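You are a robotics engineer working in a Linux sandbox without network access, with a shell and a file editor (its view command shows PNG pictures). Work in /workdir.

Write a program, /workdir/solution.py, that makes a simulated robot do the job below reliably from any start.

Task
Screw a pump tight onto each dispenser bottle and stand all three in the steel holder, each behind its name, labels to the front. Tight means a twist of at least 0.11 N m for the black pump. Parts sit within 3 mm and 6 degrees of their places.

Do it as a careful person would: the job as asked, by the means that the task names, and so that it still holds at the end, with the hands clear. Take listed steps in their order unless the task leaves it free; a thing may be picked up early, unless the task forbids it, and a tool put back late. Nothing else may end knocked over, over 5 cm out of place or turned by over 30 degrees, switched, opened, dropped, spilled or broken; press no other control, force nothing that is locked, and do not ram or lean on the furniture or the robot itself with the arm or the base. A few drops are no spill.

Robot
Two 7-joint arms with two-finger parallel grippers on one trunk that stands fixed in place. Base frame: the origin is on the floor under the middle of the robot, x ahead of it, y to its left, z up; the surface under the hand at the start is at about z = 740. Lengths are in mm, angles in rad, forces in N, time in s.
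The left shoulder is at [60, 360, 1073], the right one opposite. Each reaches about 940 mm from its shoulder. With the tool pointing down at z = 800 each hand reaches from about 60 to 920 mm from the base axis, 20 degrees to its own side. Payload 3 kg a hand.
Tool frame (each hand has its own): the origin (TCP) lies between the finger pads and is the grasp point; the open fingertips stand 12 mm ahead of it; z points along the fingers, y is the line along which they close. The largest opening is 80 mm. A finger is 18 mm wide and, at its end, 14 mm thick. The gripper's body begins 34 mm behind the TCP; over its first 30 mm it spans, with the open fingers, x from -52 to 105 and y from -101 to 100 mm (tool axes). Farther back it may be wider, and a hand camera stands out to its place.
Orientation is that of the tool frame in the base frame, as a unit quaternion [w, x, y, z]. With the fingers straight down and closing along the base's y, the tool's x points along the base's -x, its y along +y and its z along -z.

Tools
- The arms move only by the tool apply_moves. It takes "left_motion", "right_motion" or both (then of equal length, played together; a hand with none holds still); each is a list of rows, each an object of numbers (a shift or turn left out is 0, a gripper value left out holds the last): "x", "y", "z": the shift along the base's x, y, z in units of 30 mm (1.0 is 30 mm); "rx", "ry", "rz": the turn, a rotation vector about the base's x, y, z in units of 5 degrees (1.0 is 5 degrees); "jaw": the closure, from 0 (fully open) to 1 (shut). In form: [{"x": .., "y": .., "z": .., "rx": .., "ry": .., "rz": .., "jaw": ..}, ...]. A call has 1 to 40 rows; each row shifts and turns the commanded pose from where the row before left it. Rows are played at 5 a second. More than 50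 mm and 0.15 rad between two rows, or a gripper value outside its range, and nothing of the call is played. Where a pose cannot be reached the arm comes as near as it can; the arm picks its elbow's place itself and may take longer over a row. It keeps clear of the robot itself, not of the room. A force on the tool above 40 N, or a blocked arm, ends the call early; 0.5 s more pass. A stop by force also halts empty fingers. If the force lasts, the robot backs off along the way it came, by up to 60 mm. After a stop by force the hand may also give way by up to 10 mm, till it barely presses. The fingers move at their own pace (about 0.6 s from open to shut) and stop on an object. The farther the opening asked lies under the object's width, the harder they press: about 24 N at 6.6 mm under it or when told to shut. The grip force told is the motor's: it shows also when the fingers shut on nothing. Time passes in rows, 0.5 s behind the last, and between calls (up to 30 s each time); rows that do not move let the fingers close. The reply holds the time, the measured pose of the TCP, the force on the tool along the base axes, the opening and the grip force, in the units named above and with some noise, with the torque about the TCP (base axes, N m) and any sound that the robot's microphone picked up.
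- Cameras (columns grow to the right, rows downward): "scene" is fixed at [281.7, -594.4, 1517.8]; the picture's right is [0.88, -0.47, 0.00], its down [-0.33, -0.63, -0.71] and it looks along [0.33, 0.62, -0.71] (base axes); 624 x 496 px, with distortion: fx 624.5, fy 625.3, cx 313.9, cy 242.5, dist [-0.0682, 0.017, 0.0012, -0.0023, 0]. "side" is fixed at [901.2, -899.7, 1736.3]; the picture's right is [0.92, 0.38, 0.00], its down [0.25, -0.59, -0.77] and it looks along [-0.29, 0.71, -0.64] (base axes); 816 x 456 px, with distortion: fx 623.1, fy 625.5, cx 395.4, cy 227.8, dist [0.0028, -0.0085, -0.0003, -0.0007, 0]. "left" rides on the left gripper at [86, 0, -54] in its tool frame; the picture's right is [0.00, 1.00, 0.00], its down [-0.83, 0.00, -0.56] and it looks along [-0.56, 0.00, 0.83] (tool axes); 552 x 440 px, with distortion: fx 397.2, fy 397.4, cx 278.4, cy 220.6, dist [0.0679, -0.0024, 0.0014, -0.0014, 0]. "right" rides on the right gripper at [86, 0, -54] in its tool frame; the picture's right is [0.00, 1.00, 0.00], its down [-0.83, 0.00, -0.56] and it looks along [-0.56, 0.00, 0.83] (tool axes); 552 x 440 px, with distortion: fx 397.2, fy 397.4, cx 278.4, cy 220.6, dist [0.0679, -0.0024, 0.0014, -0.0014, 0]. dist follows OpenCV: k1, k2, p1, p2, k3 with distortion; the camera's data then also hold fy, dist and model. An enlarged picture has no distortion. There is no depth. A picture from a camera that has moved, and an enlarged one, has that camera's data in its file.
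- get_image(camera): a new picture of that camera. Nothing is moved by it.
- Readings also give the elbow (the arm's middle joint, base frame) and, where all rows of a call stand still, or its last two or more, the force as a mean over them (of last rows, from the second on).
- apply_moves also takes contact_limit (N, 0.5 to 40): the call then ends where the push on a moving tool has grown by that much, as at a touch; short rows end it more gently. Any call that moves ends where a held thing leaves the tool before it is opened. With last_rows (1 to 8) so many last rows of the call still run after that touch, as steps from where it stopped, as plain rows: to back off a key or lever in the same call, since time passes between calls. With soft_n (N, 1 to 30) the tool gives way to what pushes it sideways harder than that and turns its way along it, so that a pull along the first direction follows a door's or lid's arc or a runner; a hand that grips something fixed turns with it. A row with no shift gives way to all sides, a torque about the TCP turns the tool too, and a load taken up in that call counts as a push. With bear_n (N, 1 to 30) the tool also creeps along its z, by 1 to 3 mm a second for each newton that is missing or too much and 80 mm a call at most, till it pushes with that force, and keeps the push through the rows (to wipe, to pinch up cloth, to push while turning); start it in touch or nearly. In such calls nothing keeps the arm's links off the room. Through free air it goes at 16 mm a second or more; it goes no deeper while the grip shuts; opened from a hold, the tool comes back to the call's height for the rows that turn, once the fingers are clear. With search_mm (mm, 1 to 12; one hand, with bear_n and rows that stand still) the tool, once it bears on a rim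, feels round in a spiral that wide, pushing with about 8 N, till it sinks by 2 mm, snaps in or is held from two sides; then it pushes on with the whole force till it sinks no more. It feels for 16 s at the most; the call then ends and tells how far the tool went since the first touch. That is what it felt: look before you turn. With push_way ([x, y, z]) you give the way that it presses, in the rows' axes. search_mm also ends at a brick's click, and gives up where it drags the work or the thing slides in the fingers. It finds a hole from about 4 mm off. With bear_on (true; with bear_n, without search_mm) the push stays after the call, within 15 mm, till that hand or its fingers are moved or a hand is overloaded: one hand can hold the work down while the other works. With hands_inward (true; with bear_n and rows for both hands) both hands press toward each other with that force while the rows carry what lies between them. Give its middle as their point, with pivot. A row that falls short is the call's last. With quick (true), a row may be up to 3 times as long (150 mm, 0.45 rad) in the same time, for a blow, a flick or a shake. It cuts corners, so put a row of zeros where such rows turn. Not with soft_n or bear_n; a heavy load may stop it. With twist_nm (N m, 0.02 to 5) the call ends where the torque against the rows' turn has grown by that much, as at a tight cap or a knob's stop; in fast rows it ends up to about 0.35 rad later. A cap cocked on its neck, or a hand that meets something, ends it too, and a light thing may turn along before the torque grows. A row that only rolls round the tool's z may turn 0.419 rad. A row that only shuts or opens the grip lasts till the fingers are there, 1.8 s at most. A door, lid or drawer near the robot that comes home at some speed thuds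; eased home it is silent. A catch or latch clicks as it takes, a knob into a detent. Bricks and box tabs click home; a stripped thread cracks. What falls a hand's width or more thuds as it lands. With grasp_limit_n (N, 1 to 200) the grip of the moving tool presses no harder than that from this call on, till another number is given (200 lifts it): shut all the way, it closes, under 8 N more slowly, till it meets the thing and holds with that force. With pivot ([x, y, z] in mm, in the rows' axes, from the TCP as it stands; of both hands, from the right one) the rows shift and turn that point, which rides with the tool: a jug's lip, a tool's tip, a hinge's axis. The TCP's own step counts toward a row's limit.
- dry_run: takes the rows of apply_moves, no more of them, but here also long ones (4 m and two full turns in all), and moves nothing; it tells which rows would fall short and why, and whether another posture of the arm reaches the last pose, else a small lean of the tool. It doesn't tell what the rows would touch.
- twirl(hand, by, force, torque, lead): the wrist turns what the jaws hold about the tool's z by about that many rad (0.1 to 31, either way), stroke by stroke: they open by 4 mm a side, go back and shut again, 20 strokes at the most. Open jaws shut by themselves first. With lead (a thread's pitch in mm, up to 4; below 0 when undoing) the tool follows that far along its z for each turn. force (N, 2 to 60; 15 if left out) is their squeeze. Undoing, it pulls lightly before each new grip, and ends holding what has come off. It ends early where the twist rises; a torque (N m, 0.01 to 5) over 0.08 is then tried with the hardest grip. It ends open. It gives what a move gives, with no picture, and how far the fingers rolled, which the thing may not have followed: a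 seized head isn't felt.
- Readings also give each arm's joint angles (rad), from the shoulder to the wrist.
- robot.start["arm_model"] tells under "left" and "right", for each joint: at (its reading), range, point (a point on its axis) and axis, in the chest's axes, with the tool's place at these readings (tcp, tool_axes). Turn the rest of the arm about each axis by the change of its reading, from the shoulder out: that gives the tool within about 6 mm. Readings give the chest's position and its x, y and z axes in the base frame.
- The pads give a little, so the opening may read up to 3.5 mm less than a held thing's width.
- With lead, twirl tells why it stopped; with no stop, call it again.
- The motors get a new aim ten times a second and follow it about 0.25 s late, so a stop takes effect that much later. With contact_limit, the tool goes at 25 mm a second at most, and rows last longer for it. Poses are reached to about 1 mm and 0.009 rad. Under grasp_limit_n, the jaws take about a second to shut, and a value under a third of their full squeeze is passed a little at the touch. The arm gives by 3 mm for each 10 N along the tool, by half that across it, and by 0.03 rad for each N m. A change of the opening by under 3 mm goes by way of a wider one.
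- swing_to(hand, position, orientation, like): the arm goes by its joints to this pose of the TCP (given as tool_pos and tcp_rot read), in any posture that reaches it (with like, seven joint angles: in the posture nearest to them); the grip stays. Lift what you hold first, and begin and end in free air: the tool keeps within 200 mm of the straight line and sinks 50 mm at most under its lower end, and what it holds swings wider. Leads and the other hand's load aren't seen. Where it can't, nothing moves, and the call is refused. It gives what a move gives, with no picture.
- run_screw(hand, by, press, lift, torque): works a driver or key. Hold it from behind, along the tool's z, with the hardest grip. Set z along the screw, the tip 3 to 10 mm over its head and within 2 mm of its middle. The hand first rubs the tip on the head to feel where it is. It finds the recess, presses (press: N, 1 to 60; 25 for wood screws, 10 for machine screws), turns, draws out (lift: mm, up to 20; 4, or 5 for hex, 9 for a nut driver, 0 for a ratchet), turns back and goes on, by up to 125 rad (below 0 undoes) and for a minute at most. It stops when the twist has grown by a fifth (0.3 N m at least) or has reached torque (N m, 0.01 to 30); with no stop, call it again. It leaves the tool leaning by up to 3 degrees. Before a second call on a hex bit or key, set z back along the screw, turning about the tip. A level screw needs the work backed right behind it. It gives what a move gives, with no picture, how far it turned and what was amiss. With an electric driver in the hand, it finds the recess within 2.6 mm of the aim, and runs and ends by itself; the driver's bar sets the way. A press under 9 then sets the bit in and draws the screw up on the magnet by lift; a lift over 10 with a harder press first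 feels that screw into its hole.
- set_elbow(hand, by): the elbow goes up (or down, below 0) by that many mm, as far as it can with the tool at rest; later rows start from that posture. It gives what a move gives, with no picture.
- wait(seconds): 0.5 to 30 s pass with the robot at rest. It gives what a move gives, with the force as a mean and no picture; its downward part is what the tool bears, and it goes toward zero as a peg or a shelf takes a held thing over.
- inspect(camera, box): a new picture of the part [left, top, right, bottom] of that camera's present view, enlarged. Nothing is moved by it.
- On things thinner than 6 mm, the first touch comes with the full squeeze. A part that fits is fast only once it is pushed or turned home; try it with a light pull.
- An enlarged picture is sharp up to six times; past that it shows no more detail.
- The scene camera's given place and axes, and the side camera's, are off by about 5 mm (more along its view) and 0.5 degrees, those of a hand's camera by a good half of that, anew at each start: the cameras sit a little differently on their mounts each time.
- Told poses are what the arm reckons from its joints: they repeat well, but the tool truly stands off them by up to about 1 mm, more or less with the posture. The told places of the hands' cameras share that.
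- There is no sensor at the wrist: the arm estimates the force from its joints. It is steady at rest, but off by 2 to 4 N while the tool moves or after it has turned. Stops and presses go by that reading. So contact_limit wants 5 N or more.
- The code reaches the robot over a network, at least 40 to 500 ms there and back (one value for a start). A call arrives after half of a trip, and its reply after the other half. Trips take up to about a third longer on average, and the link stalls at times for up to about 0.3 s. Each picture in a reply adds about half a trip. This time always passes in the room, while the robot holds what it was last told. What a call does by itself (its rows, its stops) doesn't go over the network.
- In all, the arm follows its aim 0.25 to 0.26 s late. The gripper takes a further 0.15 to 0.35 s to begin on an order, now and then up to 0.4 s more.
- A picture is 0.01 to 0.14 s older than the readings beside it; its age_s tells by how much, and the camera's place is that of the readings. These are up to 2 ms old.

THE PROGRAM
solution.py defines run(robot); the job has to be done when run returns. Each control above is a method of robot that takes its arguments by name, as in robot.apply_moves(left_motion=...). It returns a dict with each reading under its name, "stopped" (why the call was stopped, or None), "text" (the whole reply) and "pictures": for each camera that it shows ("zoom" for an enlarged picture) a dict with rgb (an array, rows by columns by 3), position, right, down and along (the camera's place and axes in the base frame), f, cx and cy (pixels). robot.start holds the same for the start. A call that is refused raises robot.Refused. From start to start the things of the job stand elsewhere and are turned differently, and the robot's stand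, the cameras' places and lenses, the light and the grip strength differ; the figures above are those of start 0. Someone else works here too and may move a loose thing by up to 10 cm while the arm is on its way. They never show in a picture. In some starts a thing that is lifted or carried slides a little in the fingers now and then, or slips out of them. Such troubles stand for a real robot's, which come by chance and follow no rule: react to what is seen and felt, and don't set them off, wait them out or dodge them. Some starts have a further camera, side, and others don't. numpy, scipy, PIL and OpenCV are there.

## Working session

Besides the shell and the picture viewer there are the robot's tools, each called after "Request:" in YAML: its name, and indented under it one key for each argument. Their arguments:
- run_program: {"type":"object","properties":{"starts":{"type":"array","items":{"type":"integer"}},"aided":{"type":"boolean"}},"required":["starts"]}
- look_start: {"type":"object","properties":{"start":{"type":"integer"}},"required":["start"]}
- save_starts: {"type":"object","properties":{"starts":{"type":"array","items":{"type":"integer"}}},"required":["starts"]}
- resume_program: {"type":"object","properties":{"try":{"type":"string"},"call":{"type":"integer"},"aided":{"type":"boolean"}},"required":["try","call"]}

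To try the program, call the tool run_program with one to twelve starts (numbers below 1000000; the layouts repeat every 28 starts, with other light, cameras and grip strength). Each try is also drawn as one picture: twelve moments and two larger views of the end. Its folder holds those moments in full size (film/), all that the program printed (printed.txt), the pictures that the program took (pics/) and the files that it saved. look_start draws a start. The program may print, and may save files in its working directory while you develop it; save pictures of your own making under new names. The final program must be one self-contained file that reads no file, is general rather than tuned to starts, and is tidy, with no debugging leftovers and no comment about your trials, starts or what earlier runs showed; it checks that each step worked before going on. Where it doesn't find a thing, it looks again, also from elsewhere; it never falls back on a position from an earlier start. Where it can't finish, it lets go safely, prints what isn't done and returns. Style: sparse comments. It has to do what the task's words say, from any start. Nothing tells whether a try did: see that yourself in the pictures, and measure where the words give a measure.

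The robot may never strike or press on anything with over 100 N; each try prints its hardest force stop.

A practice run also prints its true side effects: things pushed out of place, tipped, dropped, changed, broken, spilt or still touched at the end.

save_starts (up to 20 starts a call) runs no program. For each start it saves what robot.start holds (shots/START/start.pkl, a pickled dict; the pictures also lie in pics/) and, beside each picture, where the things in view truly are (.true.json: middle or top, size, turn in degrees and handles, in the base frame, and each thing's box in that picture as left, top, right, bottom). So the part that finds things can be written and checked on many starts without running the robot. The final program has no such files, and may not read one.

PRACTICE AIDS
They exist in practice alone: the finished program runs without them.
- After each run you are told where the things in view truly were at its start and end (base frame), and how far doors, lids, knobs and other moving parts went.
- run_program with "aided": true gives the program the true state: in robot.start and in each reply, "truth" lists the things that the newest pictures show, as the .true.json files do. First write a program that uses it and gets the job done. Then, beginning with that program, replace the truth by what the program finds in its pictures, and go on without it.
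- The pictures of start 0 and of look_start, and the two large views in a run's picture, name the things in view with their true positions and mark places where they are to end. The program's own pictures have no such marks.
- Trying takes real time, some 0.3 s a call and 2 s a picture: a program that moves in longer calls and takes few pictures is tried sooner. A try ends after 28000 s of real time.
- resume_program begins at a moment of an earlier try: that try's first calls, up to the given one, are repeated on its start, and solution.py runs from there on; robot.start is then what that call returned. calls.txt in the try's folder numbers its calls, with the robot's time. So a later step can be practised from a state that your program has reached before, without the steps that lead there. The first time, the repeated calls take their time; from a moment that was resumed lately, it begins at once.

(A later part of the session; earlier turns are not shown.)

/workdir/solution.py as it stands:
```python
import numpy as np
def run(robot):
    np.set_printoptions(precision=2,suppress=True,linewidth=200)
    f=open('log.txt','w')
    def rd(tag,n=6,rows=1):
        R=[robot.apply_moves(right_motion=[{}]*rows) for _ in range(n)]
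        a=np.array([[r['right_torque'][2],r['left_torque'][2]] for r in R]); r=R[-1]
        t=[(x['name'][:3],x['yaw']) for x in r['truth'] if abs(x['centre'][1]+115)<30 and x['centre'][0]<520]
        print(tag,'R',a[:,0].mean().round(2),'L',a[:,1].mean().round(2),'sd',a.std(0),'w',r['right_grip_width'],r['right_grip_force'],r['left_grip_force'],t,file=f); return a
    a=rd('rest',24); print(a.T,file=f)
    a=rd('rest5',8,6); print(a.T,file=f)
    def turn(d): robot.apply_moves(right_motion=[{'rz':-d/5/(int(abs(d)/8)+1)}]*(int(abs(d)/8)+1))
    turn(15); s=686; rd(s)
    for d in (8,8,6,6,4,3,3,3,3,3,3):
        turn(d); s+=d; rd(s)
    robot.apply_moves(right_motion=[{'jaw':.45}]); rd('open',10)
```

```bash
cd /workdir && cat dev/p5_move.py dev/p6_job.py
```

```text
# ---------------------------------------------------------------- handling things

HOVER = 62.0
STAND_SIDE, TABLE_SIDE = 470.0, 640.0


class Grasp:
    """Where the tool is on a part's axis, and how thick the part is there."""

    def __init__(self, height, width, yaw, lean, cost=0.0):
        self.tool = over((0, 0), height, yaw * DEG, lean * DEG) @ shift(z=-3.5)
        self.width, self.opening, self.cost = width, 80 if width > 40 else width + 16, cost

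    def suits(self, shape):
        body = np.vstack([box_points((-20, 20), (-40, 40), (-40, -34), 4), finger_points(self.opening)])
        return shape.distance(apply(self.tool, body)).min() > 2


def collar_grasps(height, leans=(0,)):
    """Grasps on the collar's flats that keep the fingers off the spout."""
    return [Grasp(height + 12.5, 30.5, front + aside, lean, abs(aside) / 60 + abs(lean) / 8)
            for front in (-90, 90) for aside in (0, -30, 30) for lean in leans]


def grasps_for(part):
    if not part.standing:
        height, width = (10, 31) if part.shape is PUMP else (102, 51.5)
        return [Grasp(height, width, yaw, sign * lean, abs(lean - 65) / 30)
                for yaw, sign in ((0, 1), (180, -1)) for lean in (45, 55, 65, 75, 90)]
    leans = (0, -12, 12, -24, 24)
    if part.shape is BOTTLE:
        return [Grasp(146, 24, yaw, lean, abs(lean) / 8) for yaw in range(0, 360, 30) for lean in leans]
    return [grasp for grasp in collar_grasps(THREAD_SEAT * (part.shape is DISPENSER), leans) if grasp.suits(part.shape)]


def all_round(places, step=30):
    return [place @ turn(yaw * DEG * Z) for place in places for yaw in range(0, 360, step)]


class Handler:
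    """Plans and makes the moves that look at, take and set down things."""

    def __init__(self, robot):
        readings = dict(robot.start)
        self.robot, self.scene = robot, Scene()
        self.left, self.right = self.hands = [Hand(robot, name, readings) for name in ("left", "right")]

    def other(self, hand):
        return self.right if hand is self.left else self.left

    def clearance(self, hand, postures, opening, ignore=None):
        """How far the arm stays from the table, the things and the other arm."""
        centres, radii = hand.arm.outline(postures, opening)
        radii = radii + 8 * (radii > 0)
        gaps = centres[..., 2] - TABLE + 30 * (np.arange(len(radii)) >= len(radii) - len(finger_points(0)))
        for part in self.scene.parts:
            if part is not ignore and part is not hand.load:
                gaps = np.minimum(gaps, part.distance(centres))
        gaps = (gaps - radii).min(1)
        other = self.other(hand)
        (theirs,), sizes = other.arm.outline(other.joints, other.opening)
        mine, its = np.flatnonzero(radii), np.flatnonzero(sizes)
        between = np.linalg.norm(centres[:, mine, None] - theirs[its], axis=-1) - radii[mine, None] - sizes[its]
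        # Beside and behind the robot's stand there may be furniture.
        aside = np.minimum(STAND_SIDE - np.abs(centres[:, 0, 1]), TABLE_SIDE - np.abs(centres[:, mine, 1]).max(1))
        return np.minimum(np.minimum(gaps, aside), between.min((1, 2)))

    def rate(self, hand, goals, opening=80, rise=0, ignore=None):
        """What it costs to bring the tool down on each goal; infinite where it can't be done."""
        goals = np.reshape(goals, (-1, 4, 4))
        postures, slack = hand.arm.natural(goals)
        if rise:
            slack = np.minimum(slack, hand.arm.solve(raised(goals, rise), postures)[1])
        costs = np.full(len(goals), np.inf)
        reached = np.flatnonzero(slack > 0.09)
        for batch in np.array_split(reached, len(reached) // 200 + 1) if len(reached) else []:
            gap = self.clearance(hand, postures[batch], opening, ignore)
            costs[batch] = np.where(gap > 3, 0.4 / np.minimum(slack[batch], 0.6) + 20 / np.clip(gap, 3, 40), np.inf)
        return costs

    def travel(self, hand, goal):
        """Brings the tool to the goal, over whatever stands between."""
        arm, start = hand.arm, hand.aim
        (last,), (slack,) = arm.natural(goal)
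        if slack < 0.02:
            raise Trouble(f"the {hand.name} hand can't reach there")
        step, spin = difference(start, goal)
        if np.linalg.norm(step[:2]) < 20 and np.linalg.norm(spin) < 0.3:
            return hand.move(goal)
        for height in range(900, 1300, 30):
            ends = [at_height(end, max(end[2, 3], height)) for end in (start, goal)]
            for end, low in zip(ends, (start, goal)):
                inward = (arm.shoulder - end[:3, 3]) * (1, 1, 0)
                if np.linalg.norm(inward) > 700:
                    end[:3, 3] += 0.4 * unit(inward) * max(end[2, 3] - max(low[2, 3], 1060), 0)
            (first, second), slack = arm.solve(ends, np.array([hand.joints, last]))
            if slack.min() < 0:
                continue
            way = np.linspace(first, second, 24)
            gap = self.clearance(hand, way, hand.opening).min()
            if hand.load:
                carried = arm.links(way)[-1] @ arm.tool @ hand.grip
                points = np.vstack([apply(place, hand.load.shape.corners[::4]) for place in carried])
                gap = min([gap, points[:, 2].min() - TABLE]
                          + [part.distance(points).min() for part in self.scene.parts if part is not hand.load])
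            if gap > 25:
                break
        else:
            raise Trouble(f"there is no free way for the {hand.name} hand")
        if ends[0][2, 3] > start[2, 3]:
            hand.move(at_height(start, min(ends[0][2, 3], max(start[2, 3], 1060))), ends[0])
        hand.swing(ends[1], second)
        if ends[1][2, 3] > goal[2, 3]:
            hand.move(at_height(goal, min(ends[1][2, 3], max(goal[2, 3], 1060))), goal)

    def park(self, hand):
        goal = over((470, hand.side * 430), 1180, np.pi)
        if np.abs(hand.aim - goal)[:3, 3].max() > 15:
            self.travel(hand, goal)

    def look_from(self, hands, point, bearings, slopes, distance):
        """A view of a point from the handiest of these sides and heights."""
        options = []
        for hand in hands:
            lens = apply(inverse(hand.first_view.tool), hand.first_view.told[:3, 3])
            goals = []
            for side, slope in itertools.product(bearings, np.multiply(slopes, DEG)):
                eye = point + distance * (np.cos(slope) * heading(side) + np.sin(slope) * Z)
                goals.append(over(eye, eye[2], side, slope - 60 * DEG) @ pose(-lens))
            options += zip(self.rate(hand, goals) + np.linspace(0, 1, len(goals)), itertools.repeat(hand), goals)
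        cost, hand, goal = min(options, key=lambda option: option[0])
        if not np.isfinite(cost):
            raise Trouble("there is no place to look from")
        self.travel(hand, goal)
        return hand

    def sight(self, hand, part, free=None, least=0.45):
        """Measures a part that the hand is near."""
        shape = PUMP_TOP if part.shape is PUMP and part.standing else part.shape
        view = hand.look(apply(part.place, shape.corners) + 8 * unit(shape.corners - shape.corners.mean(0)))
        if shape in (HOLDER, RACK):
            for other in self.scene.bottles + self.scene.pumps:
                if other.place is not None:
                    view.blank(other.place, other.shape.pieces)
        if free is None:
            free = STANDING if part.standing else resting_freedom(part.place)
        place = fit(shape, part.place, [view], free, (8, 6, 4, 2.5, 1.5, 1, 0.7))
        if support(shape, place, [view]) < least:
            raise Trouble(f"the {part.name} is not where it was")
        part.place = place

    def circuit(self, hand, part):
        """Tool poses over a standing part, with the camera on four sides of it."""
        top = apply(part.place, part.shape.corners)[:, 2].max()
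        middle = over(part.place[:2, 3], top + 45, bearing(hand.arm.shoulder - part.place[:3, 3]))
        roll = hand.arm.roll_sign * (hand.arm.low[6] + hand.arm.high[6]) / 2
        return [middle @ turn((roll + side) * Z) for side in (-2.25, -0.75, 0.75, 2.25)]

    def look_round(self, hand, part):
        """Measures a standing part from all sides, which also trues up the hand's camera."""
        shape = PUMP_TOP if part.shape is PUMP else part.shape
        views = []
        for goal in self.circuit(hand, part):
            hand.move(goal) if views else self.travel(hand, goal)
            views.append(hand.look(apply(part.place, shape.corners * (1.3, 1.3, 1))))
        mount = hand.mount
        place = fit(shape, part.place, views, STANDING, (10, 8, 6, 4, 2.5, 1.5, 1, 0.7), hand.doubt)
        if min(support(shape, place, [view]) for view in views) < 0.4:
            hand.mount = mount
            raise Trouble(f"the {part.name} is not where it was")
        part.place, hand.doubt = place, 0.5 if shape is PUMP_TOP else 0.2
        return views

    def plan(self, part, grasps, targets, rises, hands=None):
        """The best hand, grasp and target for moving a part, or None."""
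        options = []
        for hand in hands or self.hands:
            taking = [self.rate(hand, part.frame @ grasp.tool, grasp.opening, rises[0], part)[0] + grasp.cost
                      for grasp in grasps]
            for k in np.argsort(taking)[:max(4, 1500 // len(targets))]:
                if np.isfinite(taking[k]):
                    costs = self.rate(hand, np.array(targets) @ grasps[k].tool, grasps[k].opening, rises[1], part)
                    options.append((taking[k] + costs.min(), hand, grasps[k], targets[costs.argmin()]))
        best = min(options, key=lambda option: option[0], default=(np.inf,))
        return best[1:] if np.isfinite(best[0]) else None

    def take(self, hand, part, grasp, free=None):
        hand.open(grasp.opening)
        self.travel(hand, raised(part.frame @ grasp.tool, HOVER))
        self.sight(hand, part, free)
        goal = part.frame @ grasp.tool
        hand.move(raised(goal, HOVER - 10))
        if hand.lower(goal) > 3:
            raise Trouble(f"the fingers met something at the {part.name}")
        hand.settle(goal)
        if abs(hand.shut() - grasp.width) > 4:
            raise Trouble(f"the fingers missed the {part.name}")
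        hand.load, hand.grip = part, inverse(hand.pose) @ part.place

    def check_grip(self, hand):
        """Measures how the load sits in the fingers now."""
        part, (across, closing, along) = hand.load, hand.pose[:3, :3].T
        free = freedom((3 * across, 0.7 * closing, 3 * along), (2 * DEG * across, 6 * DEG * closing, 2 * DEG * along))
        view = hand.look()
        place = fit(part.shape, hand.pose @ hand.grip, [view], free, (10, 8, 6, 4, 2.5, 1.5, 1, 0.7), about=hand.pose)
        if support(part.shape, place, [view]) < 0.35:
            raise Trouble(f"the {part.name} does not sit right in the fingers")
        part.place, hand.grip = place, inverse(hand.pose) @ place

    def bring(self, hand, target, rise):
        """Carries the load to just over its target."""
        self.travel(hand, raised(target, rise) @ inverse(hand.grip))
        self.check_grip(hand)

    def set_down(self, hand, target, rise, opening):
        goal = target @ inverse(hand.grip)
        hand.move(raised(goal, rise))
        hand.settle(raised(goal, rise))
        if hand.lower(raised(goal, 4)) > 2 or hand.lower(raised(goal, -1.5), speed=8, limit=5) > 5:
            hand.move(raised(goal, rise), speed=80)
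            raise Trouble(f"the {hand.load.name} met something on its way down")
        hand.load.place = target
        hand.open(opening)
        hand.move(raised(hand.aim, HOVER), speed=100)


# ---------------------------------------------------------------- the job

STATIONS = (((480, 370), 1270, 180, 26), ((630, 370), 1220, 180, 14), ((590, 80), 1220, 180, 14), ((480, 80), 1270, 180, 26))
MORE_STATIONS = (((440, 440), 1130, 180, 38), ((690, 400), 1090, 20, 12), ((660, 100), 1090, 20, 12), ((430, 130), 1130, 180, 38))
HOLD_HEIGHT = 59.0
PUMP_LIFT = TUBE_LENGTH + 20


class Job(Handler):
    def survey(self):
        """Looks over the whole table, and again from elsewhere if something is not found."""
        views = []
        for stations in (STATIONS, MORE_STATIONS):
            for hand in self.hands:
                self.park(self.other(hand))
                for (x, y), z, yaw, lean in stations:
                    self.travel(hand, over((x, hand.side * y), z, -yaw * DEG, lean * DEG))
                    hand.open()
                    views.append(hand.look())
            self.park(self.right)
            try:
                self.scene.update(views)
            except Trouble:
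                if stations is MORE_STATIONS:
                    raise
            else:
                if not self.scene.missing():
                    return

    def true_up(self, hand):
        parts = [part for part in self.scene.bottles + self.scene.pumps if part.place is not None and part.standing]
        costs = [self.rate(hand, self.circuit(hand, part)).max() + (part.shape is PUMP) for part in parts]
        if np.isfinite(min(costs, default=np.inf)):
            self.look_round(hand, parts[np.argmin(costs)])
            self.park(hand)

    def read_holder(self):
        holder = self.scene.holder
        for spread, flip in itertools.product(((0, -0.3, 0.3), (0.6, 0.9), (-0.6, -0.9)), (0, np.pi)):
            place = holder.place @ turn(flip * Z)
            try:
                hand = self.look_from(self.hands, apply(place, (0, -36, 20)), bearing(-place[:, 1]) + np.array(spread),
                                      (55, 62, 69, 76), 300)
            except Trouble:
                continue
            self.scene.names = read_names(place, hand.look())
            self.park(hand)
            if self.scene.names:
                holder.place = place
                return
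        raise Trouble("the names on the holder could not be read")

    def carry(self, part, grasps, targets, rises=(HOVER, HOVER), onto=None):
        """Moves a part to the handiest of the targets; returns whether there was a way to."""
        way = self.plan(part, grasps, targets, rises) if len(targets) else None
        if not way:
            return False
        hand, grasp, target = way
        self.take(hand, part, grasp)
        target = target @ inverse(part.frame) @ part.place
        hand.move(raised(hand.aim, rises[0]), speed=80)
        self.bring(hand, target, rises[1])
        if onto:
            relative = inverse(onto.place) @ target
            self.sight(hand, onto, least=0.2)
            target = onto.place @ relative
        self.set_down(hand, target, rises[1], grasp.opening)
        return True

    def holds(self, bottle, spots):
        """For each spot, the cost of screwing a pump on there and the left hand's best grasp."""
        grasps = [Grasp(HOLD_HEIGHT, 51.5, yaw, 90) for yaw in range(-150, -9, 14)]
        stand_in, costs = Part(BOTTLE, bottle.name), []
        for spot in spots:
            stand_in.place = pose(spot)
            costs.append(raised(np.array(self.circuit(self.right, stand_in)), -44))
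        costs = self.rate(self.right, costs, 46, PUMP_LIFT + 15, bottle).reshape(len(spots), -1).max(1)
        holding = np.full((len(spots), len(grasps)), np.inf)
        usable = np.isfinite(costs)
        if usable.any():
            goals = [pose(spot) @ grasp.tool for spot in np.array(spots)[usable] for grasp in grasps]
            holding[usable] = self.rate(self.left, goals, 80, 150, bottle).reshape(-1, len(grasps))
        return costs + holding.min(1), [grasps[k] for k in holding.argmin(1)]

    def bring_to_work(self, bottle):
        """Stands a bottle where one hand can hold it while the other turns."""
        spots = self.scene.free_spots(bottle, 55)
        costs = self.holds(bottle, spots)[0]
        best = [pose(spots[k]) for k in np.argsort(costs) if np.isfinite(costs[k])]
        anywhere = [pose(spot) for spot in spots[::3]]
        if not any(self.carry(bottle, grasps_for(bottle), all_round(places)) for places in (best[:2], best[2:14], anywhere)):
            raise Trouble(f"there is no way to move the {bottle.name} bottle")

    def hang_up(self, pump):
        """Hangs a lying pump in the rack; if it can't be taken so, lays it where there is more room."""
        scene = self.scene
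        hooks = [hook for hook in scene.hooks() if all(apart(hook, other.place) > 20 for other in scene.pumps)]
        if self.carry(pump, grasps_for(pump), all_round(hooks, 15), (HOVER, PUMP_LIFT), scene.rack):
            return
        grasps = [Grasp(height, width, yaw, sign * lean, abs(height) / 40 + abs(lean - 90) / 30)
                  for height, width in ((10, 31), (-38, 5), (-60, 5), (-85, 5), (-110, 5))
                  for yaw, sign in ((0, 1), (180, -1)) for lean in (70, 90, 110, 125)]
        places = [upright(spot, 0, yaw * DEG) @ lying(COLLAR_RADIUS) @ shift(z=40)
                  for spot in scene.free_spots(pump, 95)[::2] for yaw in range(0, 360, 45)]
        if not self.carry(pump, grasps, places):
            raise Trouble("there is no way to pick up a pump")

    def steady(self, bottle, grasp):
        """The left hand takes hold of a standing bottle while the right one watches."""
        left, right, foot = self.left, self.right, bottle.place[:3, 3]
        opposite = bearing(grasp.tool[:, 2]) + np.array([0, -0.5, 0.5, -1, 1])
        self.look_from([right], foot + 90 * Z, opposite, (42, 48), 380)
        left.open()
        self.travel(left, raised(pose(foot) @ grasp.tool, 150))
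        self.sight(right, bottle, freedom((2 * X, 2 * Y)), 0.35)
        if np.linalg.norm(bottle.place[:3, 3] - foot) > 4:
            raise Trouble(f"the {bottle.name} bottle has moved")
        goal = pose(foot) @ grasp.tool
        left.move(raised(goal, 90), speed=80)
        if left.lower(goal) > 3:
            raise Trouble("the left hand met something")
        left.settle(goal)
        if abs(left.shut() - grasp.width) > 4:
            raise Trouble(f"the fingers missed the {bottle.name} bottle")
        options = [over(foot, TABLE + 235, side) for side in opposite]
        self.travel(right, options[np.argmin(self.rate(right, options))])
        self.sight(right, bottle, least=0.35)

    def room_to_turn(self, posture):
        arm = self.right.arm
        return (arm.high[6] - posture[..., 6] if arm.roll_sign > 0 else posture[..., 6] - arm.low[6]) - 0.3

    def turnable(self, grasps, place):
        """Those grasps from which the wrist can go on turning."""
        postures, _ = self.right.arm.natural([place @ grasp.tool for grasp in grasps])
        return [grasp for grasp, room in zip(grasps, self.room_to_turn(postures)) if room > 1.2]

    def fetch_pump(self, bottle):
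        """Takes a pump from the rack and brings its tube into the bottle, the spout over the label."""
        right, seat = self.right, bottle.place @ shift(z=THREAD_START) @ turn(bottle.label * Z)
        for pump in sorted((pump for pump in self.scene.pumps if pump.standing), key=lambda p: apart(p.place, seat)):
            way = self.plan(pump, self.turnable(collar_grasps(0), seat), [raised(seat, 60)], (PUMP_LIFT, 95), [right])
            if way:
                break
        else:
            raise Trouble("no pump can be taken from the rack")
        self.take(right, pump, way[1])
        right.move(raised(right.aim, PUMP_LIFT), speed=100)
        self.bring(right, seat, PUMP_LIFT + 8)
        for rise in (PUMP_LIFT - 5, 40):
            if right.lower(raised(seat, rise) @ inverse(right.grip)) > 3:
                raise Trouble("the tube did not go into the bottle")
        bottle.turned = 0.0
        return seat

    def seat_pump(self, seat):
        """Lets the collar down over the neck, trying round about if it lands on the rim."""
        right = self.right
        goal = seat @ inverse(right.grip)
        tries = [0 * X] + [r * heading(k * 2 * np.pi / n) for r, n in ((1.1, 6), (2.1, 10), (3.1, 14)) for k in range(n)]
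        for offset in tries:
            right.move(pose(offset) @ raised(goal, 13), speed=40)
            right.settle(pose(offset) @ raised(goal, 13))
            right.go(raised(right.aim, -15), speed=12, contact_limit=5)
            if right.pose[2, 3] - goal[2, 3] < 6.5:
                return
            right.move(raised(right.aim, 5), speed=40)
        raise Trouble("the collar did not go over the neck")

    def twist(self):
        """The twist between the two hands, from a few readings at rest."""
        readings = []
        for _ in range(3):
            self.right.play([{}])
            readings.append(self.right.read("torque")[2] - self.left.read("torque")[2])
        return np.mean(readings) / 2

    def screw(self, bottle):
        """Turns the pump stroke by stroke until the twist has risen well over what is asked."""
        right = self.right
        pitch = (THREAD_START - THREAD_SEAT) / THREAD_TURN
        limit = bottle.turned + THREAD_TURN + np.pi
        while bottle.turned < limit:
            room, slack_twist = self.room_to_turn(right.joints), self.twist()
            while room > 0.01:
                angle = min(room, np.clip(THREAD_TURN - 30 * DEG - bottle.turned, 5 * DEG, np.pi / 2))
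                right.move(right.aim @ shift(z=pitch * angle) @ turn(angle * Z))
                room, bottle.turned = room - angle, bottle.turned + angle
                if all(self.twist() - slack_twist > 0.28 for _ in range(2)):
                    bottle.tight = True
                    return
            held = right.pose
            right.open(46)
            back = held @ turn(-np.pi * Z)
            right.move(raised(held, 55), raised(held, 55) @ turn(-np.pi / 2 * Z), raised(back, 55))
            right.move(back, speed=80)
            right.settle(back)
            if abs(right.shut() - 30.5) > 3:
                raise Trouble("the fingers missed the collar")
        raise Trouble("the pump did not come tight")

    def fit_pump(self, bottle, hold):
        left, right = self.left, self.right
        views = self.look_round(right, bottle)
        bottle.label = read_label(bottle.place, views)
        self.steady(bottle, hold)
        if bottle.shape is BOTTLE:
            seat = self.fetch_pump(bottle)
            self.scene.pumps.remove(right.load)
        else:
            pump = Part(PUMP, "pump")
            seat = pump.place = bottle.place @ shift(z=THREAD_START)
            grasp = min(self.turnable(collar_grasps(0), seat), key=lambda g: g.cost + self.rate(right, raised(seat @ g.tool, 40))[0])
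            self.take(right, pump, grasp, freedom((X, Y, 8 * Z), (0.5 * Z,)))
        if (right.pose @ right.grip)[2, 3] > seat[2, 3] + 4:
            self.seat_pump(seat)
        right.load, bottle.shape = None, DISPENSER
        right.play([{}] * 8, bear_n=8)
        right.aim = right.pose
        self.screw(bottle)
        right.open(46)
        right.move(raised(right.aim, HOVER), speed=100)
        self.park(right)
        left.open()
        left.move(raised(left.aim, 160), speed=100)

    def stand(self, bottle):
        """Stands a finished dispenser behind its name, its label to the front."""
        costs = [self.rate(hand, self.circuit(hand, bottle)).max() for hand in self.hands]
        if np.isfinite(min(costs)) and apart(bottle.place, self.scene.hole(bottle)) > 10:
            hand = self.hands[np.argmin(costs)]
            views = self.look_round(hand, bottle)
            bottle.label = read_label(bottle.place, views)
            self.park(hand)
        target = self.scene.hole(bottle) @ turn(-bottle.label * Z)
        if not self.carry(bottle, grasps_for(bottle), [target], onto=self.scene.holder):
            self.bring_to_work(bottle)
            return
        hand = min(self.hands, key=lambda hand: apart(hand.pose, target))
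        self.sight(hand, bottle, least=0.3)
        self.sight(hand, self.scene.holder, least=0.2)
        step, spin = difference(self.scene.hole(bottle), bottle.place @ turn(bottle.label * Z))
        bottle.checked = np.linalg.norm(step) < 2.5 and np.linalg.norm(spin) < 3.5 * DEG

    def advance(self, bottle):
        """Takes the next step with a bottle."""
        if bottle.place is None:
            raise Trouble(f"the {bottle.name} bottle was not found")
        if not bottle.standing:
            return self.bring_to_work(bottle)
        if bottle.tight:
            return self.stand(bottle)
        if bottle.shape is BOTTLE and not any(pump.standing for pump in self.scene.pumps):
            if not self.scene.pumps:
                raise Trouble("no pump was found")
            return self.hang_up(self.scene.pumps[0])
        (cost,), (hold,) = self.holds(bottle, [bottle.place[:3, 3]])
        if cost < (np.inf if bottle is self.brought else 5):
            return self.fit_pump(bottle, hold)
        self.bring_to_work(bottle)
        self.brought = bottle

    def let_go(self):
        """Sets down what the hands hold and brings them clear."""
        for hand in (self.right, self.left):
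            hand.aim = hand.pose
            hand.open(min(80, max(hand.opening + 16, 46)) if hand.opening < 48 else 80)
            hand.go(raised(hand.aim, np.clip(980 - hand.aim[2, 3], 0, 160)), speed=100)
            self.park(hand)

    def to_do(self):
        """The unfinished bottles: one that is begun first, then the one nearest to the middle."""
        return sorted((bottle for bottle in self.scene.bottles if not bottle.checked),
                      key=lambda b: (self.setbacks[b.name] // 3, b.shape is BOTTLE, b is not self.brought,
                                     np.inf if b.place is None else b.place[1, 3]))

    def work(self):
        self.brought, self.setbacks = None, dict.fromkeys(KINDS, 0)
        for _ in range(40):
            bottle = self.scene.bottles[0]
            try:
                self.survey()
                if not self.to_do():
                    return
                bottle = self.to_do()[0]
                for hand in self.hands:
                    if hand.doubt == 1:
                        self.true_up(hand)
                if not self.scene.names:
                    self.read_holder()
                self.advance(bottle)
            except (Trouble, self.robot.Refused) as trouble:
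                print(f"Trying again: {trouble}.")
                self.setbacks[bottle.name] += 1
                self.let_go()
                if sum(self.setbacks.values()) > 3:
                    return


def run(robot):
    job = Job(robot)
    job.work()
    for bottle in job.to_do():
        print(f"Not done: the {bottle.name} bottle "
              + ("does not stand right in the holder." if bottle.tight else "has no tight pump and is not in the holder."))
```

```bash
cd /workdir && cat dev/mk.sh dev/dbg.py dev/trace.py dev/lib.py
```

```text
cd /workdir; cat dev/p[0-9]_*.py dev/dbg.py dev/trace.py > solution.py; python -m pyflakes solution.py 2>/dev/null; python -c "import solution"

import sys as _sys, pickle as _pickle, time as _time
def T(rd,n): return [t for t in rd['truth'] if n in t['name']]
_DATA=[]; TAG=['']; TRUTH={}
_vi=View.__init__
def _vinit(self,picture,hand):
    _vi(self,picture,hand); self.n=len(_DATA)
    p={k:v for k,v in picture.items() if k!='rgb'}; p['jpg']=cv2.imencode('.png',picture['rgb'])[1]
    p['mount']=hand.mount; p['truth']=SPY.truth; _DATA.append((TAG[0],hand.name,p,hand.pose,hand.opening))
View.__init__=_vinit
class Spy:
    def __init__(s,r): s._r=r; s.start=r.start; s.Refused=r.Refused; s.n=0; s.t=0; s.truth=[]
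    def __getattr__(s,k):
        def f(**a):
            s.n+=1; r=getattr(s._r,k)(**a); s.t=r.get('time_s',s.t)
            s.truth=r.get('truth',[])
            for t in s.truth if 'exp' in globals() else []: TRUTH[(t['name'],tuple(t['centre']))]=t
            x=[x[:160] for x in r['text'].split('\n') if any(w in x for w in('heard','leant','struck','left the','slid'))]
            if r['stopped'] or x: print(f'      #{s.n} t={s.t} {k} stopped:',str(r['stopped'])[:110],x)
            return r
        return f
_run=globals().get('run')
def run(robot):
    global SPY
    so=_sys.stdout; _sys.stdout=open('log.txt','w',buffering=1)
    np.set_printoptions(precision=2,suppress=True,linewidth=200)
    robot=SPY=Spy(robot)
    try:
        if 'exp' in globals():
            rd=dict(robot.start); exp(robot,rd,Hand(robot,'left',rd),Hand(robot,'right',rd))
        else: _run(robot)
    except Exception:
        import traceback; traceback.print_exc(file=_sys.stdout)
    _pickle.dump((_DATA,list(TRUTH.values())),open('data.pkl','wb'))
    _sys.stdout=so

def _f(a):
    if isinstance(a,Hand): return a.name[0].upper()
    if isinstance(a,Part): return a.name[:7]+('*' if a.shape is DISPENSER else '')+(_f(a.place) if a.place is not None else '?')
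    if isinstance(a,Grasp): return f'G(z{a.tool[2,3]:.0f} yaw{bearing(a.tool[:,1])/DEG+90:.0f} lean{np.arctan2(a.tool[2,0],-a.tool[2,2])/DEG:.0f})'
    if isinstance(a,np.ndarray) and a.shape==(4,4): return f'({a[0,3]:.1f},{a[1,3]:.1f},{a[2,3]:.1f} {yaw_of(a)/DEG:.1f}'+(f' t{np.arccos(min(1,abs(a[2,2])))/DEG:.1f})' if abs(a[2,2])<.99999 else ')')
    if isinstance(a,(list,tuple)): return '['+','.join(_f(x) for x in a)+']' if len(a)<4 else f'[{len(a)}]'
    if isinstance(a,(float,np.floating)): return f'{a:.2f}'
    if isinstance(a,(str,int,bool,type(None))): return str(a)
    if isinstance(a,np.ndarray) and a.size==1: return f'{a.item():.2f}'
    return '.'
_depth=[0]
def _wrap(cls,name,after=None,pre=True):
    f=getattr(cls,name)
    def g(self,*a,**k):
        ind=' '*_depth[0]
        if pre: print(f'{ind}{name} #{SPY.n} v{len(_DATA)}',*[_f(x) for x in a])
        _depth[0]+=1; t0=_time.process_time()
        try: r=f(self,*a,**k)
        finally: _depth[0]-=1
        if after: print(f'{ind}{name}=>',after(self,r,*a),f'{_time.process_time()-t0:.0f}s' if _time.process_time()-t0>3 else '')
        return r
    setattr(cls,name,g)
def _tr(p):
    c=[t for t in SPY.truth if p.name[:5] in t['name']]
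    if not c or p.place is None: return ''
    t=min(c,key=lambda t:np.linalg.norm(t['centre']-p.place[:3,3])); return f"TRUE{[int(x) for x in t['centre']]} {t['yaw']:.0f} t{t['tilt']}"
_sup=support; _last=[0]
def support(*a,**k):
    _last[0]=_sup(*a,**k); return _last[0]
_Ti=Trouble.__init__
def _tinit(s,m): _Ti(s,m); print(f'!! #{SPY.n} v{len(_DATA)} sup {_last[0]:.2f}',m)
Trouble.__init__=_tinit
for n in 'true_up read_holder bring_to_work hang_up steady fetch_pump fit_pump stand take let_go screw'.split(): _wrap(Job,n)
_wrap(Scene,'update',lambda s,r,v:f'v{v[0].n}-{v[-1].n} '+' '.join(_f(p) for p in s.parts)+str(s.missing() or ''),False)
_wrap(Job,'plan',lambda s,r,*a:_f(r),False)
_wrap(Job,'holds',lambda s,r,b,sp:f'{len(sp)} {np.isfinite(r[0]).sum()} {r[0].min():.2f} {sp[r[0].argmin()]} {_f(r[1][r[0].argmin()])}',False)
_wrap(Job,'sight',lambda s,r,h,p,*a:f'v{len(_DATA)-1} {_f(p)} {_last[0]:.2f} {_tr(p)}',False)
_wrap(Job,'look_round',lambda s,r,h,p:f'v{len(_DATA)-4} {_f(p)} {_last[0]:.2f} {_tr(p)} mount {h.mount[:3,3]}',False)
_wrap(Job,'check_grip',lambda s,r,h:f'#{SPY.n} v{len(_DATA)-1} grip{_f(h.grip)} {_f(h.load)} {_last[0]:.2f} w{h.opening} {_tr(h.load)}',False)
_wrap(Job,'seat_pump',lambda s,r,seat:f'#{SPY.n} {_f(s.right.pose@s.right.grip)}')
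_wrap(Job,'set_down',lambda s,r,*a:f'#{SPY.n}')
_wrap(Job,'twist',lambda s,r:f'{r:.2f} {max(b.turned for b in s.scene.bottles if not b.tight)/DEG:.0f} z{s.right.pose[2,3]:.1f} w{s.right.opening} F{s.right.read("force")} R{s.right.read("torque")[2]} L{s.left.read("torque")[2]}',False)
_rl=read_label
def read_label(p,v):
    r=_rl(p,v); print(f'  label {wrap(r+yaw_of(p))/DEG:.1f} rel {r/DEG:.1f}'); return r
import pickle,glob,os,sys,time
for f in sorted(glob.glob('/workdir/dev/p[0-9]_*.py')): exec(compile(open(f).read(),f,'exec'))
np.set_printoptions(precision=2,suppress=True,linewidth=200)
class FH:
    def __init__(s,n): s.name=n; s.mount=np.eye(4)
def load(d,only=None):
    data,truth=pickle.load(open(f'{d}/data.pkl','rb')); H={n:FH(n) for n in('left','right')}; V=[]
    for i,(tag,n,pic,P,w) in enumerate(data):
        if only is not None and i not in only and tag not in only: continue
        if 'jpg' in pic: pic['rgb']=cv2.imdecode(pic['jpg'],1)
        H[n].pose,H[n].opening=P,w; H[n].mount=pic.get('mount',np.eye(4)); v=View(pic,H[n]); v.truth=pic.get('truth'); v.tag=tag; v.n=i; V.append(v)
    return V,truth,H
def img(a): return np.ascontiguousarray(np.clip(np.nan_to_num(a-6),0,255).astype('u1')[...,::-1])
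def tt(truth,n): return [t for t in truth if n in t['name']]
def plane(v,Tm,xs,ys,res,grid=10):
    a,b=np.meshgrid(np.arange(*xs,res),np.arange(*ys,res)); im=img(v.colours(apply(Tm,np.stack([a,b,0*a],-1)))); o=im.copy()
    if grid:
        for g in range(xs[0],xs[1],grid): x=int((g-xs[0])/res); cv2.line(o,(x,0),(x,2000),(0,255,255),1); cv2.putText(im,str(g),(x,10),0,.33,(0,0,255))
        for g in range(ys[0],ys[1],grid): x=int((g-ys[0])/res); cv2.line(o,(0,x),(2000,x),(0,255,255),1); cv2.putText(im,str(g),(0,x),0,.33,(0,0,255))
    return cv2.addWeighted(im,.8,o,.2,0)
def tile(ims,W=1900,out='/workdir/dev/m.jpg'):
    rows=[[]]
    for i in ims:
        if sum(j.shape[1] for j in rows[-1])+i.shape[1]>W: rows.append([])
        rows[-1].append(i)
    R=[]
    W=max(sum(j.shape[1] for j in r) for r in rows)
    for r in rows:
        c=np.zeros((max(i.shape[0] for i in r),W,3),'u1'); x=0
        for i in r: c[:i.shape[0],x:x+i.shape[1]]=i; x+=i.shape[1]
        R.append(c)
    cv2.imwrite(out,np.vstack(R),[cv2.IMWRITE_JPEG_QUALITY,92])

def draw(v,items,k=1,crop=None):
    im=cv2.resize(img(v.image),None,fx=k,fy=k,interpolation=cv2.INTER_CUBIC); U=[]
    for shape,P in items:
        pts,n=shape.edges(v,P); uv=(v.project(apply(P,pts))+.5)*k-.5; U.append(uv)
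        for u in uv: cv2.circle(im,tuple(np.int32(np.clip(u,-5000,5000)*16)),10,(0,0,255),-1,cv2.LINE_AA,4)
    if crop:
        U=np.vstack(U); a=np.maximum(U.min(0)-crop,0).astype(int); b=(U.max(0)+crop).astype(int); im=im[a[1]:b[1],a[0]:b[0]]
    return im
def tpose(t):
    if 'pump' in t['name']: return upright(t['centre'],875,t['yaw']*DEG)@shift(y=11)
    if 'leaf' in t['name']: return upright(t['centre'],740,t['yaw']*DEG)@shift(y=-96)
    return upright(t['centre'],740,t['yaw']*DEG)
def err(a,b): s,r=difference(a,b); return np.r_[s,r/DEG]
def calib(V,tr):
    return fit(HOLDER,tpose(tt(tr,'holder')[0]),[v for v in V if v.tag in('holder','survey')],STANDING,(8,6,4,3,2,1.5,1,1),True)
```

View /workdir/start0/pics/000_scene.png

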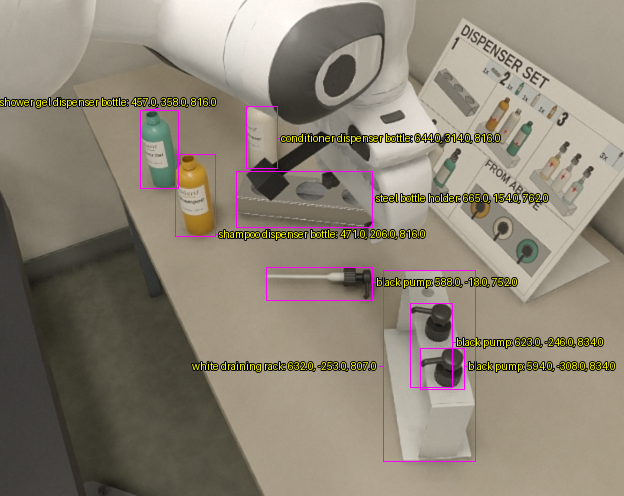

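```bash
cd /workdir && ls runs/018_start0 runs/018_start0/film; grep -v "twist=>" runs/018_start0/log.txt | cut -c1-220 | head -120
```

```text
runs/018_start0:
calls.txt
data.pkl
film
film.png
log.txt
pics
printed.txt
solution.py

runs/018_start0/film:
00_0s.png
01_63s.png
02_89s.png
03_129s.png
04_166s.png
05_238s.png
06_296s.png
07_412s.png
08_513s.png
09_703s.png
10_825s.png
11_945s.png
update=> v2-9 holder(663.7,153.7,740.0 143.3) rack(637.4,-258.1,740.0 65.3) leaflet(857.1,7.9,740.0 -89.8) shampoo(468.8,206.6,740.0 -9.1) conditi(641.7,313.7,740.0 22.2) shower (455.3,357.9,740.0 28.9) pump(636.0,-256.7
true_up #19 v10 L
 look_round=> v10 conditi(643.6,313.4,740.0 24.0) 0.87 TRUE[644, 314, 816] -80 t0 mount [-0.84 -0.48  3.7 ] 
true_up #28 v14 R
 look_round=> v14 shampoo(471.6,206.5,740.0 -9.1) 0.92 TRUE[471, 206, 816] -35 t0 mount [-0.64 -1.22 -1.06] 
read_holder #37 v18
holds=> 1 0 inf [471.6  206.52 740.  ] G(z59 yaw210 lean90) 
bring_to_work #40 v19 shampoo(471.6,206.5,740.0 -9.1)
 holds=> 61 46 6.83 [ 486.67 -116.32  740.  ] G(z59 yaw-10 lean90) 
 plan=> [R,G(z150 yaw-30 lean0),(486.7,-116.3,740.0 0.0)] 6s
 take #40 v19 R shampoo(471.6,206.5,740.0 -9.1) G(z150 yaw-30 lean0)
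  sight=> v19 shampoo(471.7,206.5,740.0 -7.0) 0.94 TRUE[471, 206, 816] -35 t0 
      #49 t=109.4 swing_to stopped: stopped (right hand): the held thing left the tool; the commanded pose is now the measured one ['stopped (right hand): the held thing left the tool; the commanded pose is now the measu
!! #49 v20 sup 0.94 the right arm did not get through: stopped (right hand): the held thing left the tool; the commanded pose is now the measured one
Trying again: the right arm did not get through: stopped (right hand): the held thing left the tool; the commanded pose is now the measured one.
let_go #49 v20
update=> v20-27 holder(664.5,153.5,740.0 143.3) rack(634.6,-254.0,740.0 65.1) leaflet(857.1,7.9,740.0 -89.8) shampoo(470.1,206.0,740.0 -22.0) conditi(643.3,313.3,740.0 45.2) shower (456.7,357.4,740.0 15.7) pump(633.4,-25
holds=> 1 0 inf [470.06 206.03 740.  ] G(z59 yaw210 lean90) 
bring_to_work #72 v28 shampoo(470.1,206.0,740.0 -22.0)
 holds=> 60 45 6.83 [ 486.67 -116.32  740.  ] G(z59 yaw-10 lean90) 
 plan=> [R,G(z150 yaw-30 lean0),(486.7,-116.3,740.0 0.0)] 8s
 take #72 v28 R shampoo(470.1,206.0,740.0 -22.0) G(z150 yaw-30 lean0)
  sight=> v28 shampoo(471.5,206.3,740.0 -26.6) 0.94 TRUE[470, 206, 816] -37 t0 
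 check_grip=> #85 v29 grip(-1.4,-0.0,150.1 -30.6 t0.7) shampoo(485.5,-116.5,801.9 0.3 t0.5) 0.91 w23.1 TRUE[485, -117, 878] -7 t0 
 set_down #85 v30 R (486.7,-116.3,740.0 -0.0) 62.00 40
      #92 t=175.5 apply_moves stopped: stopped in row 4 (right hand): the force on the tool changed by as much as was asked; the commanded pose now l []
 set_down=> #95 
update=> v30-37 holder(664.6,153.6,740.0 143.3) rack(634.8,-254.0,740.0 65.3) leaflet(857.1,7.9,740.0 -89.8) shampoo(487.9,-116.0,740.0 -16.7) conditi(643.3,313.3,740.0 47.7) shower (456.6,357.7,740.0 8.5) pump(633.7,-25
holds=> 1 1 6.83 [ 487.89 -115.99  740.  ] G(z59 yaw-10 lean90) 
fit_pump #115 v38 shampoo(487.9,-116.0,740.0 -16.7) G(z59 yaw-10 lean90)
 look_round=> v38 shampoo(486.5,-115.4,740.0 -12.0) 0.95 TRUE[485, -115, 816] -6 t0 mount [-0.77 -1.17 -1.08] 
  label -6.2 rel 5.7
 steady #123 v42 shampoo(486.5,-115.4,740.0 -12.0) G(z59 yaw-10 lean90)
  sight=> v42 shampoo(486.0,-115.0,740.0 -12.0) 0.95 TRUE[485, -115, 816] -6 t0 
  sight=> v43 shampoo(486.7,-114.8,740.0 -10.2) 0.96 TRUE[486, -115, 816] -6 t0 
 fetch_pump #135 v44 shampoo(486.7,-114.8,740.0 -10.2)
  plan=> [R,G(z16 yaw240 lean0),(486.7,-114.8,943.3 -4.5)] 
  take #135 v44 R pump(633.7,-254.3,875.0 -130.5) G(z16 yaw240 lean0)
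   sight=> v44 pump(633.0,-254.2,875.0 -129.9) 0.84 TRUE[623, -246, 834] -130 t0 
  check_grip=> #150 v45 grip(-0.1,-0.7,16.4 -119.7 t0.4) pump(487.2,-114.8,1034.9 -4.2) 0.79 w30.3 TRUE[484, -127, 996] -4 t0 
 seat_pump #152 v46 (486.7,-114.8,883.3 -4.5)
      #158 t=279.4 apply_moves stopped: stopped in row 5 (right hand): the force on the tool changed by as much as was asked; the commanded pose now l []
 seat_pump=> #162 (488.3,-114.2,882.1 -4.6) 
 screw #163 v46 shampoo*(486.7,-114.8,740.0 -10.2)
!! #244 v46 sup 0.79 the right hand did not get through: it fell short
Trying again: the right hand did not get through: it fell short.
let_go #244 v46
update=> v46-53 holder(664.5,153.7,740.0 143.2) rack(634.6,-254.2,740.0 65.2) leaflet(857.1,7.9,740.0 -89.8) shampoo*(488.4,-116.0,740.0 42.3) conditi(643.2,313.4,740.0 20.6) shower (456.5,357.8,740.0 -3.5) pump(605.4,-3
holds=> 1 1 6.83 [ 488.43 -115.95  740.  ] G(z59 yaw-10 lean90) 
fit_pump #270 v54 shampoo*(488.4,-116.0,740.0 42.3) G(z59 yaw-10 lean90)
 look_round=> v54 shampoo*(486.8,-114.8,740.0 43.1) 0.90 TRUE[486, -115, 816] -7 t0 mount [-0.77 -1.7  -0.51] 
  label -7.4 rel -50.5
 steady #278 v58 shampoo*(486.8,-114.8,740.0 43.1) G(z59 yaw-10 lean90)
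  sight=> v58 shampoo*(486.5,-114.6,740.0 43.1) 0.92 TRUE[486, -115, 816] -7 t0 
  sight=> v59 shampoo*(486.8,-114.3,740.0 43.0) 0.94 TRUE[486, -114, 816] -7 t0 
 take #291 v60 R pump(486.8,-114.3,883.3 43.0) G(z16 yaw-90 lean0) .
  sight=> v60 pump(486.8,-114.5,877.4 43.7) 0.83 TRUE[493, -122, 837] 44 t0 
 screw #298 v61 shampoo*(486.8,-114.3,740.0 43.0)
update=> v61-68 holder(664.7,153.6,740.0 143.3) rack(634.0,-254.4,740.0 65.1) leaflet(857.1,7.9,740.0 -89.8) shampoo*(487.8,-115.8,740.0 -12.1) conditi(643.3,313.3,740.0 0.6) shower (456.8,357.4,740.0 -16.0) pump(605.2,-
stand #393 v69 shampoo*(487.8,-115.8,740.0 -12.1)
 look_round=> v69 shampoo*(486.4,-114.8,740.0 -9.0) 0.93 TRUE[485, -115, 816] -10 t0 mount [-0.77 -1.48 -0.93] 
  label -10.0 rel -1.0
 plan=> [L,G(z153 yaw90 lean0),(730.4,104.5,742.0 144.3)] 
 take #402 v73 L shampoo*(486.4,-114.8,740.0 -9.0) G(z153 yaw90 lean0)
  sight=> v73 shampoo*(485.3,-115.1,740.0 -9.1) 0.91 TRUE[485, -115, 816] -10 t0 
 check_grip=> #417 v74 grip(-0.2,-0.8,154.3 89.9 t0.3) shampoo*(730.6,104.2,803.5 144.6 t0.5) 0.92 w30.3 TRUE[730, 105, 881] 144 t1 
 sight=> v75 holder(665.1,153.7,740.0 143.3) 0.81 TRUE[665, 154, 762] 143 t0 
 set_down #418 v76 L (730.8,104.7,742.0 144.3) 62.00 46.50
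      #423 t=627.0 apply_moves stopped: stopped in row 4 (left hand): the force on the tool changed by as much as was asked; the commanded pose now li []
 set_down=> #425 
 sight=> v76 shampoo*(731.2,104.7,742.0 144.7) 0.63 TRUE[731, 105, 823] 144 t0 
 sight=> v77 holder(665.0,153.8,740.0 143.3) 0.76 TRUE[665, 154, 762] 143 t0 
update=> v78-85 holder(664.6,153.5,740.0 143.2) rack(634.7,-254.0,740.0 65.3) leaflet(857.1,7.9,740.0 -89.8) shampoo*(731.5,104.7,742.0 137.1) conditi(643.2,313.4,740.0 46.2) shower (456.4,357.8,740.0 -17.4) pump(605.5,-
holds=> 1 0 inf [643.17 313.37 740.  ] G(z59 yaw210 lean90) 
bring_to_work #446 v86 conditi(643.2,313.4,740.0 46.2)
 holds=> 72 45 6.83 [ 486.67 -116.32  740.  ] G(z59 yaw-10 lean90) 
 plan=> [L,G(z150 yaw0 lean0),(513.3,-88.4,740.0 60.0)] 9s
 take #446 v86 L conditi(643.2,313.4,740.0 46.2) G(z150 yaw0 lean0)
  sight=> v86 conditi(643.3,313.5,740.0 43.8) 0.89 TRUE[644, 314, 816] -80 t0 
      #454 t=678.0 apply_moves stopped: stopped in row 1 (left hand): the held thing left the tool; the commanded pose is now the measured one ['stopped in row 1 (left hand): the held thing left the tool; the commanded p
!! #454 v87 sup 0.89 the left hand did not get through: stopped in row 1 (left hand): the held thing left the tool; the commanded pose is now the measured one
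Trying again: the left hand did not get through: stopped in row 1 (left hand): the held thing left the tool; the commanded pose is now the measured one.
let_go #454 v87
update=> v87-94 holder(664.7,153.4,740.0 143.2) rack(634.3,-254.6,740.0 65.0) leaflet(857.1,7.9,740.0 -89.8) shampoo*(731.9,104.7,742.0 138.2) conditi(639.3,315.0,740.0 25.7) shower (456.5,357.7,740.0 -16.4) pump(605.5,-
holds=> 1 0 inf [639.33 314.98 740.  ] G(z59 yaw210 lean90) 
bring_to_work #477 v95 conditi(639.3,315.0,740.0 25.7)
 holds=> 73 45 6.83 [ 486.67 -116.32  740.  ] G(z59 yaw-10 lean90) 
 plan=> [L,G(z150 yaw0 lean0),(513.3,-88.4,740.0 60.0)] 9s
 take #477 v95 L conditi(639.3,315.0,740.0 25.7) G(z150 yaw0 lean0)
  sight=> v95 conditi(639.2,315.0,740.0 26.7) 0.87 TRUE[640, 315, 816] -76 t0 
 check_grip=> #490 v96 grip(0.4,0.7,150.3 -0.5 t0.4) conditi(513.3,-88.1,801.4 60.0 t0.5) 0.79 w23.4 TRUE[514, -88, 879] -43 t0 
 set_down #490 v97 L (513.3,-88.4,740.0 60.0) 62.00 40
 set_down=> #498 
update=> v97-104 holder(664.8,153.6,740.0 143.2) rack(634.6,-254.0,740.0 65.2) leaflet(857.1,7.9,740.0 -89.8) shampoo*(735.1,104.5,742.0 -57.1) conditi(516.2,-90.7,740.0 36.7) shower (456.6,357.7,740.0 -14.2) pump(605.5,
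holds=> 1 1 6.83 [516.22 -90.71 740.  ] G(z59 yaw-10 lean90) 
fit_pump #517 v105 conditi(516.2,-90.7,740.0 36.7) G(z59 yaw-10 lean90)
 look_round=> v105 conditi(514.3,-89.8,740.0 33.7) 0.91 TRUE[513, -90, 816] -43 t0 mount [-0.77 -1.15 -0.67] 
  label -44.0 rel -77.8
 steady #525 v109 conditi(514.3,-89.8,740.0 33.7) G(z59 yaw-10 lean90)
  sight=> v109 conditi(513.8,-89.0,740.0 33.7) 0.97 TRUE[513, -90, 816] -43 t0 
  sight=> v110 conditi(514.3,-89.9,740.0 26.1) 0.94 TRUE[513, -90, 816] -42 t0 
 fetch_pump #536 v111 conditi(514.3,-89.9,740.0 26.1)
  plan=> [R,G(z16 yaw-90 lean0),(514.3,-89.9,943.3 -51.7)] 
  take #536 v111 R pump(605.5,-313.4,875.0 -110.3) G(z16 yaw-90 lean0)
   sight=> v111 pump(605.9,-312.7,875.0 -110.2) 0.87 TRUE[594, -308, 834] -110 t0 
  check_grip=> #552 v112 grip(-0.6,-0.2,17.0 -90.0) pump(516.0,-90.4,1035.2 -51.9 t0.4) 0.85 w30.3 TRUE[505, -98, 996] -51 t0 
 seat_pump #554 v113 (514.3,-89.9,883.3 -51.7)
      #560 t=844.2 apply_moves stopped: stopped in row 5 (right hand): the force on the tool changed by as much as was asked; the commanded pose now l []
 seat_pump=> #563 (515.2,-89.3,881.8 -51.8 t0.4) 
 screw #564 v113 conditi*(514.3,-89.9,740.0 26.1)
!! #626 v113 sup 0.85 the right hand did not get through: it fell short
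Trying again: the right hand did not get through: it fell short.
let_go #626 v113
Not done: the conditioner bottle has no tight pump and is not in the holder.
Not done: the shower gel bottle has no tight pump and is not in the holder.
```

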